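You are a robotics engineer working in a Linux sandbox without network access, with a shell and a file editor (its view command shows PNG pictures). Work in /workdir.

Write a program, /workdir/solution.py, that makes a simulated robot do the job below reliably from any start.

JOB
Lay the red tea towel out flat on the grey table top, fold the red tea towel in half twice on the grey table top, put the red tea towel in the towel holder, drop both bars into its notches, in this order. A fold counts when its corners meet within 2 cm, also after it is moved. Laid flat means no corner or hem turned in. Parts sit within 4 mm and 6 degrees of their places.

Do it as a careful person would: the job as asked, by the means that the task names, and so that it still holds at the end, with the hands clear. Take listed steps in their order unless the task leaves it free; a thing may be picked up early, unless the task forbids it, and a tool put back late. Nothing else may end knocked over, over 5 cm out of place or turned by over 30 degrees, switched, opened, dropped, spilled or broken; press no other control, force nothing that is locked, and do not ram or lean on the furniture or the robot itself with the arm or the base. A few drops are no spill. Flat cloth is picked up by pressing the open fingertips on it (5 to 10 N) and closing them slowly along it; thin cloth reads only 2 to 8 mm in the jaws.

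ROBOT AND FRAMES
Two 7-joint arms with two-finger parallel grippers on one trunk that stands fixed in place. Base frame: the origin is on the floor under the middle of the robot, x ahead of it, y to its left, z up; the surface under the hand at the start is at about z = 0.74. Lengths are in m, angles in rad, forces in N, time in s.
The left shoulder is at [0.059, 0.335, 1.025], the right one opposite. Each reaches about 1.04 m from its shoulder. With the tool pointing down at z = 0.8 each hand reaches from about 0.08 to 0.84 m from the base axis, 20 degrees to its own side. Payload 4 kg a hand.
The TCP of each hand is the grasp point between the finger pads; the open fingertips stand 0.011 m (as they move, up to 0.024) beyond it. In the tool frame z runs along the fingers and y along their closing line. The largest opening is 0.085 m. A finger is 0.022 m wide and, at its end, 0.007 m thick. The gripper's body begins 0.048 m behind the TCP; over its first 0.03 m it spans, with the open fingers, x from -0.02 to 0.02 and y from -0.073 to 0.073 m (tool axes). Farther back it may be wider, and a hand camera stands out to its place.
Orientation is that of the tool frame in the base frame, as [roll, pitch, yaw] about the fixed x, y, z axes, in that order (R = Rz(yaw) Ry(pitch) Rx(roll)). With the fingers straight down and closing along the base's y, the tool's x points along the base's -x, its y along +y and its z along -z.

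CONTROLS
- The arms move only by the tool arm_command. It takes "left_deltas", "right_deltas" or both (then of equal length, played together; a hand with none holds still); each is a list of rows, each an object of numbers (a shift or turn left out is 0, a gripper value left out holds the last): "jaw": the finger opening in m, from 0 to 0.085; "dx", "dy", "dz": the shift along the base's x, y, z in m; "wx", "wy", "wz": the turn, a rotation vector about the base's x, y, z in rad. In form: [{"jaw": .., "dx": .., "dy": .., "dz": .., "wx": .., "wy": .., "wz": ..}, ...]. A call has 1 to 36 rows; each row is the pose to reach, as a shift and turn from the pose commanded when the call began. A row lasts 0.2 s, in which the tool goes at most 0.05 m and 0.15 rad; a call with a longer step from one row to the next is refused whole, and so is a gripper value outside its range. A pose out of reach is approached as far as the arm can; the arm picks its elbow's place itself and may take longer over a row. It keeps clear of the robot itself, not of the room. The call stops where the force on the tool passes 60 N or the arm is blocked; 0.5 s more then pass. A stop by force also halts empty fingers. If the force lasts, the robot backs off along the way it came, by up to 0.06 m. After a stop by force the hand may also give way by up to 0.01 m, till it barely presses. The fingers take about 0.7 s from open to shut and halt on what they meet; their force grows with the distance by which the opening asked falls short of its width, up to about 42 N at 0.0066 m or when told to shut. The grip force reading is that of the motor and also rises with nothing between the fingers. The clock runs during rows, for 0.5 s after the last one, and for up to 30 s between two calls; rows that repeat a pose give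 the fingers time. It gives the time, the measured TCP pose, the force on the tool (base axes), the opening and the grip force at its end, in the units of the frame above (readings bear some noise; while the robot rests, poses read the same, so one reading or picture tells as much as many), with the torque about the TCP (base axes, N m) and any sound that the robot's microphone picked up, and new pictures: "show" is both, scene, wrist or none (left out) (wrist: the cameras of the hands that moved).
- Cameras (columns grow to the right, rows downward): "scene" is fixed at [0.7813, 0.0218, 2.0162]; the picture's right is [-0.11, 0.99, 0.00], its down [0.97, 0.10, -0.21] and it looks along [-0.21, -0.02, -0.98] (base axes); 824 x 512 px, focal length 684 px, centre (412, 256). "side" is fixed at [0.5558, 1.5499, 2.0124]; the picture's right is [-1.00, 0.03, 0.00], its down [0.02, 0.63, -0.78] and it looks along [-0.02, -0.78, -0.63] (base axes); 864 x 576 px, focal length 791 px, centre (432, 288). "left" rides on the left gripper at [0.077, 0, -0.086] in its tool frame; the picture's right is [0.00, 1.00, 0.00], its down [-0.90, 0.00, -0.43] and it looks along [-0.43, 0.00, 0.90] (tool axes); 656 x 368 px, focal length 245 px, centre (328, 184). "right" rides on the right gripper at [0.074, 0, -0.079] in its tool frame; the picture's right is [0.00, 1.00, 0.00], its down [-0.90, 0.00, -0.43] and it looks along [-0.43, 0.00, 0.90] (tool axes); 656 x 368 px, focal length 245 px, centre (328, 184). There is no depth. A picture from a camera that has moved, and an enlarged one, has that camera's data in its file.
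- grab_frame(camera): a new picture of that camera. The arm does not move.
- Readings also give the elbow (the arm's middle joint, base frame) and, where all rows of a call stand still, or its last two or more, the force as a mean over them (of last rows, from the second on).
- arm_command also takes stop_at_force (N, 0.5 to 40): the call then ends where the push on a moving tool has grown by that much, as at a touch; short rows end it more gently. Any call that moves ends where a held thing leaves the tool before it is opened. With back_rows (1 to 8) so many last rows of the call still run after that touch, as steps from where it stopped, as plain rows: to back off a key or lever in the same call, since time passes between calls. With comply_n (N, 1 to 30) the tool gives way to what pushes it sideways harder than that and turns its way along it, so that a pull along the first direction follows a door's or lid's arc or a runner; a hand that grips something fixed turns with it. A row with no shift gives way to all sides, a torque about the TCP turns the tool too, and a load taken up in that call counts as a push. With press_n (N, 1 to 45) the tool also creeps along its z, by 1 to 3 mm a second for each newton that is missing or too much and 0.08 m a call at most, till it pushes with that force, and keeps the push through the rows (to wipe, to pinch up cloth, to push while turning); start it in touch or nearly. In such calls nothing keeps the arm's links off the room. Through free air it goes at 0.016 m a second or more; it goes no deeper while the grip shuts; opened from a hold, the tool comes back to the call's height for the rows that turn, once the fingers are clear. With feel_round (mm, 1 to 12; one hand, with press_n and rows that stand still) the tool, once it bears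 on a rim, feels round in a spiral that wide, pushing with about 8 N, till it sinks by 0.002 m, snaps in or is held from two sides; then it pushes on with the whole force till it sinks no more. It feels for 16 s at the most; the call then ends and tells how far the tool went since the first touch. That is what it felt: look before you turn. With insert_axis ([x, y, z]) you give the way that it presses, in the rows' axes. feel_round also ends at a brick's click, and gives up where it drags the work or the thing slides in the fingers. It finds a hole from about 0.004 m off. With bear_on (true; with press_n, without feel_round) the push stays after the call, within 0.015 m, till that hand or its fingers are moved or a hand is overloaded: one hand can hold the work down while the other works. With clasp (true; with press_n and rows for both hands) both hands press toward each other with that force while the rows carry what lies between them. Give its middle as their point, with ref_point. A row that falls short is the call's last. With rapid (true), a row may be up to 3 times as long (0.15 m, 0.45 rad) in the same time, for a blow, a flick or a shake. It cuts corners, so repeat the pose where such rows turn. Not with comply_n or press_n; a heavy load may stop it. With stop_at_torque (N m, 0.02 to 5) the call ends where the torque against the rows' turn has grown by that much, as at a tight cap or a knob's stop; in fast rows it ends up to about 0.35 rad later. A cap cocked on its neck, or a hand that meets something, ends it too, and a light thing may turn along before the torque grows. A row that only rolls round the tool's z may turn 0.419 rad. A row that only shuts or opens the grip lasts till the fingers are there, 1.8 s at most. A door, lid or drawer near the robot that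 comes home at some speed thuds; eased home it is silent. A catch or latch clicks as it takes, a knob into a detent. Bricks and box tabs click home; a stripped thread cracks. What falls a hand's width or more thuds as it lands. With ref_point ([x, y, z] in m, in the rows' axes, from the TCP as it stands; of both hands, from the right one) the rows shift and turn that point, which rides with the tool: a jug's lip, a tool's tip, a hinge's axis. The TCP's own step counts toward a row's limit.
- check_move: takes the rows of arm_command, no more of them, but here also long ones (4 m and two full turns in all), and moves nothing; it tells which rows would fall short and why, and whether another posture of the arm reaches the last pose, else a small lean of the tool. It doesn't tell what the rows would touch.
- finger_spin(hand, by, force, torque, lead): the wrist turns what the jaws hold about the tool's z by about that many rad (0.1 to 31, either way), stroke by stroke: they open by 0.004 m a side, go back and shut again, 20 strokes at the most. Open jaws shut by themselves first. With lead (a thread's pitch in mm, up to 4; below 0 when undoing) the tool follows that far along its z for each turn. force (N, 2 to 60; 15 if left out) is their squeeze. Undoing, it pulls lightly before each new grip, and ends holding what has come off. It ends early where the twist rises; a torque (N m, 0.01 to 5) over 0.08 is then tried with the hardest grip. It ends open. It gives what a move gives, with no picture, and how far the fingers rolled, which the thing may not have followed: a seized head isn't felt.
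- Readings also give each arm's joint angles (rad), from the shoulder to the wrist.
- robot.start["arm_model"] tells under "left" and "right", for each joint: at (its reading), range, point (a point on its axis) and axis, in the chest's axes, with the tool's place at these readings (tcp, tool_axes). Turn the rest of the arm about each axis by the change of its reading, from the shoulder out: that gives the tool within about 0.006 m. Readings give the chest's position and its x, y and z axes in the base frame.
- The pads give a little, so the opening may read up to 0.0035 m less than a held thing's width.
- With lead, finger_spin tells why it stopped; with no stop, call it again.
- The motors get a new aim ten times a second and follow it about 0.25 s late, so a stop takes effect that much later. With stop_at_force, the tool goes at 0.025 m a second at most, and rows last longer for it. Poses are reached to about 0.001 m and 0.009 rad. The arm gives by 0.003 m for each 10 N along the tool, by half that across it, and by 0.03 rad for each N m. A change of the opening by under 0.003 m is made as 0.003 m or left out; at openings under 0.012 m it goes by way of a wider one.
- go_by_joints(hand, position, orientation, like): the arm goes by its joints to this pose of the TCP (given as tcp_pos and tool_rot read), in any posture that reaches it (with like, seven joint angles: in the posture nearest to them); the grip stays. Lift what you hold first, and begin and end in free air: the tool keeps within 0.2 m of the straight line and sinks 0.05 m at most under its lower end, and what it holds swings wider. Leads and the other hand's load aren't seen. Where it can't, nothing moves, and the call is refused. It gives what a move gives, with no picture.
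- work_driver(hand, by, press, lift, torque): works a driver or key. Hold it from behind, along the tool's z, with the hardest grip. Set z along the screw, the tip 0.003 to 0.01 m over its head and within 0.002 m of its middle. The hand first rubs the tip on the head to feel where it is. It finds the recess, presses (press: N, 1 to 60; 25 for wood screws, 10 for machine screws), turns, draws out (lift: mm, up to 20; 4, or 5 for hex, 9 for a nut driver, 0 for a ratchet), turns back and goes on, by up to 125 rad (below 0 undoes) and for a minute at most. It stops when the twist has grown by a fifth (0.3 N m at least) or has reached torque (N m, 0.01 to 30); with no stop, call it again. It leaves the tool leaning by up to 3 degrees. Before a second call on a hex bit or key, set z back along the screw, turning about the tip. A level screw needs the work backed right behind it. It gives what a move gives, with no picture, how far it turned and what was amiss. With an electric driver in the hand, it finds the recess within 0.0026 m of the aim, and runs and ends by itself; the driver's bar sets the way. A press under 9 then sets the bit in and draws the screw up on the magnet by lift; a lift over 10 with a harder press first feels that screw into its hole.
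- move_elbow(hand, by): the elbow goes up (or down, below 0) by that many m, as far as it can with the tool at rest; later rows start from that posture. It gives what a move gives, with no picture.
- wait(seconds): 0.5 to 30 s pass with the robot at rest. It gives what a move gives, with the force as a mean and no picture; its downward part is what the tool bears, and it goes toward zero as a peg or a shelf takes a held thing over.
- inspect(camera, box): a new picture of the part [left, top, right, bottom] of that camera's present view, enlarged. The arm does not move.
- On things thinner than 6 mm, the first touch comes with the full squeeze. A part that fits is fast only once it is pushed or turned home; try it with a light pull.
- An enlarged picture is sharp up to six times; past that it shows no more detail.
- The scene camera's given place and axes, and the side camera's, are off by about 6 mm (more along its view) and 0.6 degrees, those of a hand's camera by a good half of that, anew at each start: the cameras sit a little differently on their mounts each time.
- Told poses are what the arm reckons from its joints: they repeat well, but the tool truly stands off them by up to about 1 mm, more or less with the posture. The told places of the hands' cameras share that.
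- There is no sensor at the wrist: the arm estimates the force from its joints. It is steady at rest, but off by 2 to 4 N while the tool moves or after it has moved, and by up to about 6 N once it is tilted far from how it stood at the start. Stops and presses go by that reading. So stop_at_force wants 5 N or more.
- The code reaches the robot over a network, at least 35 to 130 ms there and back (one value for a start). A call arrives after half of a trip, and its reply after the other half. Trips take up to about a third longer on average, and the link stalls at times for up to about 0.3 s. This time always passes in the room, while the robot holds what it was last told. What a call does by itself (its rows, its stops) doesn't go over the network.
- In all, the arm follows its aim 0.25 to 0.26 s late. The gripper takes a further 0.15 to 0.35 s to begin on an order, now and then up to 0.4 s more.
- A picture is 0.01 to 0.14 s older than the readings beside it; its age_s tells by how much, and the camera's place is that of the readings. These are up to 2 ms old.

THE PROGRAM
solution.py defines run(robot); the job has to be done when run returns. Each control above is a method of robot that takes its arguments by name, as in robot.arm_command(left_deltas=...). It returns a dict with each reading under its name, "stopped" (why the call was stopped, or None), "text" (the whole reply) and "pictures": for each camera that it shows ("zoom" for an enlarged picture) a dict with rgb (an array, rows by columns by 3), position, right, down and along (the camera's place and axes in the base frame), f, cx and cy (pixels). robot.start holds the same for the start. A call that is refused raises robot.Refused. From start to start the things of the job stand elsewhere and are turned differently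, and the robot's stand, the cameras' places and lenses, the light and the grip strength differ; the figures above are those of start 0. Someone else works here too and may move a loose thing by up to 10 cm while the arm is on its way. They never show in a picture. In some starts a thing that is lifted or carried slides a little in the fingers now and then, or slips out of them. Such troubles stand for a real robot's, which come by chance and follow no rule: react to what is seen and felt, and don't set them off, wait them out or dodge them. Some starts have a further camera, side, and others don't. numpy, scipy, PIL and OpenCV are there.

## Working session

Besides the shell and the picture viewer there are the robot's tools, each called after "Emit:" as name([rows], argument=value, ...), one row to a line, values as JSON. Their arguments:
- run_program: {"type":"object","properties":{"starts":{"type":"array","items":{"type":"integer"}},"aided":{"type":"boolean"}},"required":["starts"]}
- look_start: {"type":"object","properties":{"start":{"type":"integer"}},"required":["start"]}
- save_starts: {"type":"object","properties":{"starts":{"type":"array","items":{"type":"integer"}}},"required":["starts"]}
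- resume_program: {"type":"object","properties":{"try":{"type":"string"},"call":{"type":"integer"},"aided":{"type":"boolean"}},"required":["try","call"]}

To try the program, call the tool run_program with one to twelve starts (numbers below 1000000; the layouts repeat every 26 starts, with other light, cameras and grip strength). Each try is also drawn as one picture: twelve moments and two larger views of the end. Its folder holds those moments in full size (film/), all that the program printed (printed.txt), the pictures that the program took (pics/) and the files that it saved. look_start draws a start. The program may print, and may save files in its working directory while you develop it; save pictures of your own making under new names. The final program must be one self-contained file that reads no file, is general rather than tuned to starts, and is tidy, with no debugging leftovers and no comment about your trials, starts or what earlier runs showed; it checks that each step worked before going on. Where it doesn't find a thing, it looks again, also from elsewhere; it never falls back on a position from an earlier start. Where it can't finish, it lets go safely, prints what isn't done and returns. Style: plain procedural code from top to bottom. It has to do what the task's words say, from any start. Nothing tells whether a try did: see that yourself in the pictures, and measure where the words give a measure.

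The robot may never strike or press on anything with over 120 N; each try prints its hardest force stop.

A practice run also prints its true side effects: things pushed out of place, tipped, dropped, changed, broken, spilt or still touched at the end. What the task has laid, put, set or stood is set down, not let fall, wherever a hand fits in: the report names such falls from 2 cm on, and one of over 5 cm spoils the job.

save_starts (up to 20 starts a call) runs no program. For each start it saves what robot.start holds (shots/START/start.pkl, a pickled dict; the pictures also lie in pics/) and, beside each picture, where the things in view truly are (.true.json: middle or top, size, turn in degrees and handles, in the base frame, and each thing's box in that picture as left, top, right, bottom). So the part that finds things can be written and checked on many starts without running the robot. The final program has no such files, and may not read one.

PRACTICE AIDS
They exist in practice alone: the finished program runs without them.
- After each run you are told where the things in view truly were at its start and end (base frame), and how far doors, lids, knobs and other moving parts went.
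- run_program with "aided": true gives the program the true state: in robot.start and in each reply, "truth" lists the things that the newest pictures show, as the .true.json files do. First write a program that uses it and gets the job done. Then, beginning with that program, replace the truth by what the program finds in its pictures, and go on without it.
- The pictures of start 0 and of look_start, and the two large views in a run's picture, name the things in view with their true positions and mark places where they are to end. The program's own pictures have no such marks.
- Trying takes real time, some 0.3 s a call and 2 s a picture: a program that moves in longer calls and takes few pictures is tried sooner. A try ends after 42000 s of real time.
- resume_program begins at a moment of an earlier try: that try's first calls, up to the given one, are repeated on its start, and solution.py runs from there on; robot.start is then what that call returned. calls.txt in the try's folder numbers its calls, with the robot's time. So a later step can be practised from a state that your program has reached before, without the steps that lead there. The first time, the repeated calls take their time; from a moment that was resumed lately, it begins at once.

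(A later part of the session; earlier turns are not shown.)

```bash
cd /workdir; ls; wc -l *.py
```

```text
bars.py
cloth.py
core.py
dev.py
exp.py
find.py
fold.py
main.py
pics
runs
shots
solution.py
start0
tools
  168 bars.py
  397 cloth.py
  434 core.py
   77 dev.py
   35 exp.py
  113 find.py
  135 fold.py
   47 main.py
   19 solution.py
 1425 total
```

```bash
cd /workdir; cat core.py
```

```text
import math

import cv2
import numpy as np
from scipy import ndimage, optimize
from scipy.spatial.transform import Rotation

HANDS = ("left", "right")
OTHER = {"left": "right", "right": "left"}
SIDE = {"left": 1.0, "right": -1.0}
SHOULDER = {"left": np.array([0.06, 0.333, 1.025]), "right": np.array([0.06, -0.333, 1.025])}
UPPER_ARM, FOREARM, WRIST_TO_TIP, TCP_TO_TIP = 0.4208, 0.3143, 0.3335, 0.024
HAND_BALLS = np.array([[0, -0.02, -0.02, 0.02], [0, 0.02, -0.02, 0.02], [0, -0.045, -0.075, 0.027], [0, 0.045, -0.075, 0.027],
                       [0, 0, -0.12, 0.04], [0, 0, -0.17, 0.042], [0, 0, -0.22, 0.045], [0, 0, -0.275, 0.046], [0.076, 0, -0.12, 0.023],
                       [0.047, -0.025, -0.18, 0.026], [0.047, 0.025, -0.18, 0.026], [-0.046, 0, -0.128, 0.027]])
CAMERA = np.array([0.076, 0.0, -0.107])
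DOWN = np.diag([-1.0, 1.0, -1.0])
UP = np.array([0.0, 0.0, 1.0])
TOP = 0.74
LONG, SHORT, FIRM = 0.50, 0.345, 0.0016
HOLDER, RIM, NOTCH_AT, NOTCH_FLOOR = np.array([0.252, 0.332]), 0.029, 0.07, 0.046
BAR, SHAFT, CAP, CARRY = 0.28, 0.014, 0.022, 0.09
EVERYWHERE = (np.array([0.15, -1.1]), np.array([1.15, 0.7]))
S = {"mount": {hand: np.zeros(6) for hand in HANDS}, "calibrated": False}


class Trouble(Exception):
    """The job cannot go on."""


class Retry(Exception):
    """A step went wrong and has to begin again with a new look."""


# ---------------------------------------------------------------- geometry

def norm(v):
    return float(np.linalg.norm(v))


def unit(v):
    v = np.asarray(v, float)
    return v / (norm(v) + 1e-12)


def along(angle):
    return np.array([np.cos(angle), np.sin(angle)])


def heading(v):
    return math.atan2(v[1], v[0])


def across(v):
    return np.array([-v[1], v[0]])


def wrap(angle, period=2 * math.pi):
    return (angle + period / 2) % period - period / 2


def at(xy, height):
    """The point that lies so high over the table top."""
    return np.array([xy[0], xy[1], TOP + height])


def turn(vector):
    return Rotation.from_rotvec(vector).as_matrix()


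def turn_vector(matrix):
    return Rotation.from_matrix(matrix).as_rotvec()


def tool_axes(yaw, lean):
    """Fingers down, turned by yaw (0: camera toward the robot), then leant so that they point along lean."""
    return turn([lean[1], -lean[0], 0.0]) @ turn([0.0, 0.0, yaw]) @ DOWN


# ---------------------------------------------------------------- reach

def posture(hand, tip, axes):
    """Shoulder-to-wrist distance, wrist bend and the elbow's place, with the elbow up."""
    z = axes[:, 2]
    wrist = tip - WRIST_TO_TIP * z - SHOULDER[hand]
    span = norm(wrist)
    rise = math.acos(np.clip((UPPER_ARM ** 2 + span ** 2 - FOREARM ** 2) / (2 * UPPER_ARM * span), -1, 1))
    out = wrist / span
    elbow = UPPER_ARM * (math.cos(rise) * out + math.sin(rise) * unit(UP - out[2] * out))
    return span, math.acos(np.clip(unit(wrist - elbow) @ z, -1, 1)), SHOULDER[hand] + elbow


def clearance(states):
    """The least gap between the two hands and arms."""
    balls = []
    for hand in HANDS:
        tip, axes = states[hand]["tip"], tool_axes(states[hand]["yaw"], states[hand]["lean"])
        elbow = posture(hand, tip, axes)[2]
        arm = np.vstack([np.linspace(tip - WRIST_TO_TIP * axes[:, 2], elbow, 7), np.linspace(elbow, SHOULDER[hand], 8)])
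        balls.append((np.vstack([tip + HAND_BALLS[:, :3] @ axes.T, arm]), np.r_[HAND_BALLS[:, 3], [0.048] * len(arm)]))
    (p, r), (q, s) = balls
    return float(np.min(np.linalg.norm(p[:, None] - q, axis=2) - r[:, None] - s))


def reach_lean(hand, tip, lean=(0.0, 0.0), way=None, most=1.6):
    """The lean nearest to the wished one, changed along way, with which the arm reaches tip; None if none does."""
    outward = unit((tip - SHOULDER[hand])[:2])
    way = outward if way is None else way * np.sign(way @ outward + 1e-9)
    lean = np.asarray(lean, float)
    sign = -1.0 if posture(hand, tip, tool_axes(0.0, lean))[0] < 0.275 else 1.0
    for extra in np.arange(0.0, most, 0.02):
        span, bend, _ = posture(hand, tip, tool_axes(0.0, lean + sign * extra * way))
        if 0.275 <= span <= 0.712 and bend <= 1.9:
            return lean + sign * extra * way
    return None


def yaw_room(hand, tip, yaw):
    """How far the last joint stays from its ends."""
    return math.pi - abs(yaw - heading(tip - SHOULDER[hand]) - math.pi)


def pick_yaw(hand, tip, closing, near=None, then=()):
    """A yaw that shuts the fingers along closing and leaves room for the later (tip, turn) pairs."""
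    near = S[hand]["yaw"] if near is None else near
    first = wrap(heading(closing) - math.pi / 2, math.pi)

    def cost(yaw):
        room = min([yaw_room(hand, tip, yaw)] + [yaw_room(hand, p, yaw + by) for p, by in then])
        return abs(yaw - near) + 40 * max(0.0, 0.3 - room)

    return min((first + k * math.pi for k in range(-1, 4)), key=cost)


# ---------------------------------------------------------------- moving

def note(reply, zoomed=None):
    """Keeps the newest readings, and corrects the hand cameras' pictures by what is known of their mounts."""
    if "left_tcp_pos" in reply:
        S["now"] = reply
    pics = reply.get("pictures") or {}
    for name, hand in (("left", "left"), ("right", "right"), ("zoom", zoomed)):
        if name in pics and hand in HANDS:
            pics[name] = {**remounted(pics[name], S["mount"][hand]), "jaw": width(hand)}
    if "truth" in reply:
        S["truth"] = reply["truth"]
    return reply


def tool_pose(hand):
    now = S["now"]
    return np.array(now[hand + "_tcp_pos"], float), Rotation.from_euler("xyz", now[hand + "_tool_rot"]).as_matrix()


def tip_of(hand):
    tcp, axes = tool_pose(hand)
    return tcp + TCP_TO_TIP * axes[:, 2]


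def width(hand):
    return S["now"][hand + "_width"]


def holds(hand):
    return S[hand]["jaw"] == 0.0 and width(hand) > 0.0007


def read_hand(hand):
    """Takes the hand's place, yaw and lean from the readings; the yaw's winding comes from the last joint."""
    axes = tool_pose(hand)[1]
    lean = unit(axes[:2, 2]) * math.acos(np.clip(-axes[2, 2], -1, 1))
    yaw = heading(tool_axes(0.0, lean).T @ axes[:, 1] * [-1, 1, 1]) - math.pi / 2
    about = heading(tip_of(hand) - SHOULDER[hand]) + math.pi - SIDE[hand] * S["now"][hand + "_joint angles"][6]
    about = S[hand]["yaw"] if hand in S else about
    S[hand] = {"tip": tip_of(hand), "yaw": about + wrap(yaw - about), "lean": lean, "jaw": S.get(hand, {}).get("jaw")}


def play(paths, **options):
    """Plays lists of hand states, one for each row, in as many calls as it takes."""
    count = len(next(iter(paths.values())))
    gaps = [clearance({h: paths[h][i] if h in paths else S[h] for h in HANDS}) for i in range(count)]
    if min(gaps) < 0.03: log("   tight", min(gaps), int(np.argmin(gaps)), count)
    if min(gaps) < min(0.005, clearance(S) - 0.002):
        raise Retry("the hands would meet")
    size = math.ceil(count / math.ceil(count / 36))
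    for first in range(0, count, size):
        rows = {}
        for hand, path in paths.items():
            tcp, axes = tool_pose(hand)
            rows[hand + "_deltas"] = []
            for state in path[first:first + size]:
                aim = tool_axes(state["yaw"], state["lean"])
                step = np.r_[state["tip"] - TCP_TO_TIP * aim[:, 2] - tcp, turn_vector(aim @ axes.T)]
                row = dict(zip(("dx", "dy", "dz", "wx", "wy", "wz"), map(float, step)))
                if state["jaw"] is not None:
                    row["jaw"] = float(state["jaw"])
                rows[hand + "_deltas"].append(row)
        last = first + size >= count
        reply = note(S["robot"].arm_command(**rows, **{k: v for k, v in options.items() if last or k != "show"}))
        missed = 0.0
        for hand, path in paths.items():
            S[hand] = dict(path[min(first + size, count) - 1])
            miss = norm(tip_of(hand) - S[hand]["tip"])
            if miss > 0.008 or reply["stopped"]:
                log("   off", hand, round(miss, 4), (reply["stopped"] or "")[:60], [x[:400] for x in reply["text"].split("\n") if "short" in x])
            missed = max(missed, miss)
            read_hand(hand)
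        if reply["stopped"] and "stop_at_force" in options and "left the tool" not in reply["stopped"]:
            break
        if reply["stopped"] or missed > 0.05:
            raise Retry(reply["stopped"] or "a hand fell short of its goal")
    return reply


def between(hand, a, b, part):
    state = {k: a[k] + (b[k] - a[k]) * part for k in ("tip", "yaw", "lean")}
    lean = reach_lean(hand, state["tip"], state["lean"])
    state["lean"] = state["lean"] if lean is None else lean
    state["jaw"] = b["jaw"]
    return state


def row_load(a, b, speed):
    """The step from one hand state to the next, as a part of what one row may hold."""
    ra, rb = tool_axes(a["yaw"], a["lean"]), tool_axes(b["yaw"], b["lean"])
    shift = norm(b["tip"] - a["tip"] - TCP_TO_TIP * (rb[:, 2] - ra[:, 2]))
    return max(shift / (0.2 * speed), norm(turn_vector(rb @ ra.T)) / 0.14)


def move(goals, speed=0.23, hold=0, **options):
    """Moves the hands together through their lists of goals (tip, yaw, lean, jaw; what is left out stays)."""
    goals = {h: g if isinstance(g, list) else [g] for h, g in goals.items()}
    ends = {h: dict(S[h]) for h in goals}
    paths = {h: [dict(S[h])] for h in goals}
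    for leg in range(max(len(g) for g in goals.values())):
        starts = ends
        ends = {h: {**starts[h], **(g[leg] if leg < len(g) else {})} for h, g in goals.items()}
        for end in ends.values():
            end["tip"], end["lean"] = np.asarray(end["tip"], float), np.asarray(end["lean"], float)
        parts = np.linspace(0.0, 1.0, 13)
        fine = {h: [paths[h][-1]] + [between(h, starts[h], ends[h], p) for p in parts[1:]] for h in goals}
        loads = np.max([[row_load(a, b, speed) for a, b in zip(f, f[1:])] for f in fine.values()], axis=0)
        total = np.r_[0.0, np.cumsum(loads + 1e-6)]
        for place in np.interp(np.linspace(0.0, total[-1], math.ceil(total[-1]) + 1)[1:], total, range(13)):
            i = min(int(place), 11)
            for h, f in fine.items():
                state = {k: f[i][k] + (f[i + 1][k] - f[i][k]) * (place - i) for k in ("tip", "yaw", "lean")}
                paths[h].append({**state, "jaw": ends[h]["jaw"]})
    return play({h: p[1:] + [p[-1]] * hold for h, p in paths.items()}, **options)


# ---------------------------------------------------------------- seeing

def project(pic, points):
    d = np.asarray(points, float) - pic["position"]
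    depth = np.maximum(d @ pic["along"], 1e-6)
    return np.stack([pic["cx"] + pic["f"] * (d @ pic["right"]) / depth, pic["cy"] + pic["f"] * (d @ pic["down"]) / depth], -1)


def on_plane(pic, pixels, z):
    px = np.asarray(pixels, float)
    ray = pic["along"] + ((px[..., :1] - pic["cx"]) * pic["right"] + (px[..., 1:] - pic["cy"]) * pic["down"]) / pic["f"]
    return pic["position"] + ray * (z - pic["position"][2]) / ray[..., 2:]


def remounted(pic, fix):
    """The picture with its camera shifted and turned a little, both in the camera's own axes."""
    axes = np.array([pic["right"], pic["down"], pic["along"]], float)
    return {**pic, "position": pic["position"] + fix[:3] @ axes, **dict(zip(("right", "down", "along"), turn(fix[3:]) @ axes))}


def grab(camera):
    return note(S["robot"].grab_frame(camera=camera))["pictures"][camera]


def enlarged(hand, pic, points):
    """A new, enlarged picture of the part of pic that holds the points."""
    px, size = project(pic, points), pic["rgb"].shape[1::-1]
    box = np.r_[np.clip(px.min(0), 0, np.subtract(size, 60)), np.clip(px.max(0), 60, size)]
    return note(S["robot"].inspect(camera=hand, box=[int(v) for v in box]), hand)["pictures"]["zoom"]


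def over(hand, xy, yaw, height, ahead=0.17):
    """The goal at which the hand's camera is so high over the table and sees xy a little ahead, leaning round it for reach."""
    outward = unit(xy - SHOULDER[hand][:2])
    for angle in sorted(np.arange(-0.5, 0.9, 0.02), key=abs):
        axes = tool_axes(yaw, angle * outward)
        ray = axes @ [-ahead, 0.0, 1.0]
        tip = at(xy, 0.0) + ray * height / ray[2] - axes @ CAMERA
        span, bend, _ = posture(hand, tip, axes)
        if 0.28 <= span <= 0.708 and bend <= 1.88:
            return {"tip": tip, "yaw": yaw, "lean": angle * outward}
    raise Retry("a place to be looked at is out of reach")


def look(goals):
    """Moves the hands to their goals and gives their cameras' pictures."""
    reply = move(goals, hold=1, show="wrist")
    return {h: reply["pictures"][h] if h in reply["pictures"] else grab(h) for h in goals}


def disc(radius):
    return cv2.getStructuringElement(cv2.MORPH_ELLIPSE, (2 * radius + 1, 2 * radius + 1))


def sample(pic, points):
    """The picture's colours at a grid of points, and which of them it shows clear of the hand's own fingers."""
    px = (project(pic, points) - 0.5).astype(np.float32)
    rows, cols = pic["rgb"].shape[:2]
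    shown = (px[..., 0] > 0) & (px[..., 0] < cols - 1) & (px[..., 1] > 0) & (px[..., 1] < rows - 1)
    if "jaw" in pic:
        u, v = np.abs(px[..., 0] - pic["cx"]) / pic["f"], (px[..., 1] - pic["cy"]) / pic["f"]
        gap = 4.0 * pic["jaw"]
        shown &= (v < 0.11) | (u > 0.12 + gap + 1.25 * (v - 0.11)) | ((u < gap - 0.05) & (v < 0.55))
    return cv2.remap(np.asarray(pic["rgb"], np.float32), px[..., 0], px[..., 1], cv2.INTER_LINEAR), shown


def from_above(pic, low, high, height, cell):
    """The picture redrawn on a level plane (rows along x, columns along y), and where it has something to show."""
    x, y = np.meshgrid(np.arange(low[0], high[0], cell), np.arange(low[1], high[1], cell), indexing="ij")
    return sample(pic, np.stack([x, y, np.full_like(x, TOP + height)], -1))


def tints(rgb, shown):
    """Redness, yellowness and brightness as logarithms, each against the grey of the table."""
    r, g, b = np.moveaxis(np.log(rgb + 6.0), -1, 0)
    red, yellow, light = r - g, g - b, g
    grey = shown & (red < 0.24) & (yellow < 0.3) & (light > np.percentile(light[shown], 90) - 0.7)
    if grey.sum() < 50:
        grey = shown
    return [c - np.median(c[grey]) for c in (red, yellow, light)]


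def cloth_view(pics, low, high, height=0.002, cell=0.001):
    """The towel seen from above in one or more pictures: its mask, its outline, and where nothing is known."""
    best = None
    for pic in pics:
        rgb, shown = from_above(pic, low, high, height, cell)
        if shown.sum() < 500:
            continue
        red, yellow, light = tints(cv2.GaussianBlur(rgb, (0, 0), 0.8), shown)
        dark = ((light < -0.8) & (red < 0.25)).astype(np.uint8)
        dark = cv2.dilate(cv2.morphologyEx(dark, cv2.MORPH_OPEN, disc(9)), disc(5))
        x, y = np.ogrid[low[0]:high[0]:cell, low[1]:high[1]:cell]
        range_ = np.sqrt((x - pic["position"][0]) ** 2 + (y - pic["position"][1]) ** 2 + (pic["position"][2] - TOP) ** 2)
        layer = np.dstack([np.where(shown & (dark == 0), 1.0 / range_, 0.0), red, yellow, light, rgb])
        best = layer if best is None else np.where(layer[..., :1] > best[..., :1], layer, best)
    if best is None:
        return None
    known, red, yellow, light = best[..., 0] > 0, best[..., 1], best[..., 2], best[..., 3]
    strong = (known & (red > 0.5) & (yellow < 0.3 * red)).astype(np.uint8)
    strong = cv2.morphologyEx(strong, cv2.MORPH_OPEN, disc(2))
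    pale = known & (red > 0.085) & (yellow < 0.6 * red + 0.06) & (cv2.dilate(strong, disc(13)) > 0)
    mask = cv2.morphologyEx(((strong > 0) | pale).astype(np.uint8), cv2.MORPH_OPEN, disc(1))
    mask = cv2.morphologyEx(np.pad(mask, 14), cv2.MORPH_CLOSE, disc(13))[14:-14, 14:-14].copy()
    contours = cv2.findContours(mask, cv2.RETR_EXTERNAL, cv2.CHAIN_APPROX_NONE)[0]
    contour = max(contours, key=cv2.contourArea, default=None)
    if contour is None or cv2.contourArea(contour) * cell ** 2 < 0.0006:
        return None
    mask = cv2.drawContours(np.zeros_like(mask), [contour], -1, 1, -1)
    cells = contour[:, 0, ::-1]
    edge = cv2.erode(np.pad(known, 1).astype(np.uint8), disc(5))[1:-1, 1:-1][cells[:, 0], cells[:, 1]] > 0
    ring = ndimage.gaussian_filter1d(cells * cell + low, 1.5, axis=0, mode="wrap")
    run = np.r_[0.0, np.cumsum(np.linalg.norm(np.diff(ring, axis=0), axis=1))]
    even = np.arange(0.0, run[-1], 0.001)
    outline = np.stack([np.interp(even, run, ring[:, k]) for k in (0, 1)], -1)
    free = np.interp(even, run, edge.astype(float)) > 0.99
    if np.sum(outline[:, 0] * np.roll(outline[:, 1], -1) - outline[:, 1] * np.roll(outline[:, 0], -1)) < 0:
        outline, free = outline[::-1], free[::-1]
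    return {"mask": mask, "known": known, "outline": outline, "free": free, "low": np.array(low), "cell": cell, "rgb": best[..., 4:],
            "red": red, "area": mask.sum() * cell ** 2, "middle": np.array(ndimage.center_of_mass(mask)) * cell + low}


def fit_line(points):
    """A point, the direction from the first point to the last, and the scatter about the line."""
    middle = points.mean(0)
    way = np.linalg.svd(points - middle, full_matrices=False)[2][0]
    way = way * np.sign(way @ (points[-1] - points[0]) + 1e-12)
    return middle, way, float(np.std((points - middle) @ across(way)))


def crossing(p, u, q, v):
    return p + u * ((q - p) @ across(v)) / (u @ across(v) + 1e-12)


def straight_run(view, index, step):
    """How many outline points on from index, in the sense of step, stay on one straight line."""
    line = view["outline"]
    points = line[(index + step * np.arange(8, min(640, len(line) // 2))) % len(line)]
    run = 0
    for n in range(12, len(points), 4):
        chord = unit(points[n] - points[0])
        if np.abs((points[:n] - points[0]) @ across(chord)).max() > 0.003 + 0.000018 * n:
            break
        run = n
    return run + 8


def weave_match(view, xy, way, radius=0.033):
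    """How the checks round xy run: the size of the number tells how plainly, its real part how well along and across way."""
    i, j = np.round((xy - view["low"]) / view["cell"]).astype(int)
    r = int(radius / view["cell"])
    box = np.s_[max(i - r, 0):max(i + r, 2), max(j - r, 0):max(j + r, 2)]
    inside = cv2.erode(view["mask"] & view["known"], disc(3))[box]
    if inside.sum() < 200:
        return 0j
    dx, dy = np.gradient(cv2.GaussianBlur(view["red"][box], (0, 0), 1.5))
    weight = (dx ** 2 + dy ** 2) * inside
    return np.sum(weight * np.exp(4j * (np.arctan2(dy, dx) - heading(way)))) / (weight.sum() + 1e-9)


def find_tips(view):
    """The pointed places of the outline, each with its two edges and whether it is a flat corner of the towel."""
    line, count = view["outline"], len(view["outline"])
    ahead, behind = np.roll(line, -22, 0) - line, line - np.roll(line, 22, 0)
    bend = np.arctan2(behind[:, 0] * ahead[:, 1] - behind[:, 1] * ahead[:, 0], np.sum(ahead * behind, 1))
    tips = []
    for i in np.flatnonzero((bend > 0.7) & (bend == ndimage.maximum_filter1d(bend, 41, mode="wrap"))):
        if not view["free"][(i + np.arange(-20, 21)) % count].all():
            continue
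        runs = [straight_run(view, i, s) for s in (1, -1)]
        (p, u, su), (q, v, sv) = (fit_line(line[(i + s * np.arange(8, np.clip(n - 10, 50, 80))) % count]) for s, n in zip((1, -1), runs))
        angle = math.acos(np.clip(u @ v, -1, 1))
        point = crossing(p, u, q, v) if 0.9 < angle < 2.3 else line[i]
        blunt = float(np.min(np.linalg.norm(line - point, axis=1)))
        point = point if blunt < 0.012 else line[i]
        inward = unit(unit(p - line[i]) + unit(q - line[i]))
        weave = weave_match(view, point + 0.05 * inward, along(heading(inward) + math.pi / 4))
        around = point + 0.08 * along(np.linspace(0.0, 2 * math.pi, 72, endpoint=False)).T
        bulk = 4 * np.mean(ndimage.map_coordinates(view["mask"], ((around - view["low"]) / view["cell"]).T, order=0))
        tips.append({"point": point, "inward": inward, "edges": (u, v), "angle": angle, "blunt": blunt, "weave": weave.real, "plain": abs(weave), "bulk": bulk,
                     "runs": [n * 0.001 for n in runs], "ends": [line[(i + s * n) % count] for s, n in zip((1, -1), runs)],
                     "clean": abs(angle - math.pi / 2) < 0.27 and blunt < 0.01 and max(su, sv) < 0.0017 and weave.real > 0.42})
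    return tips
```

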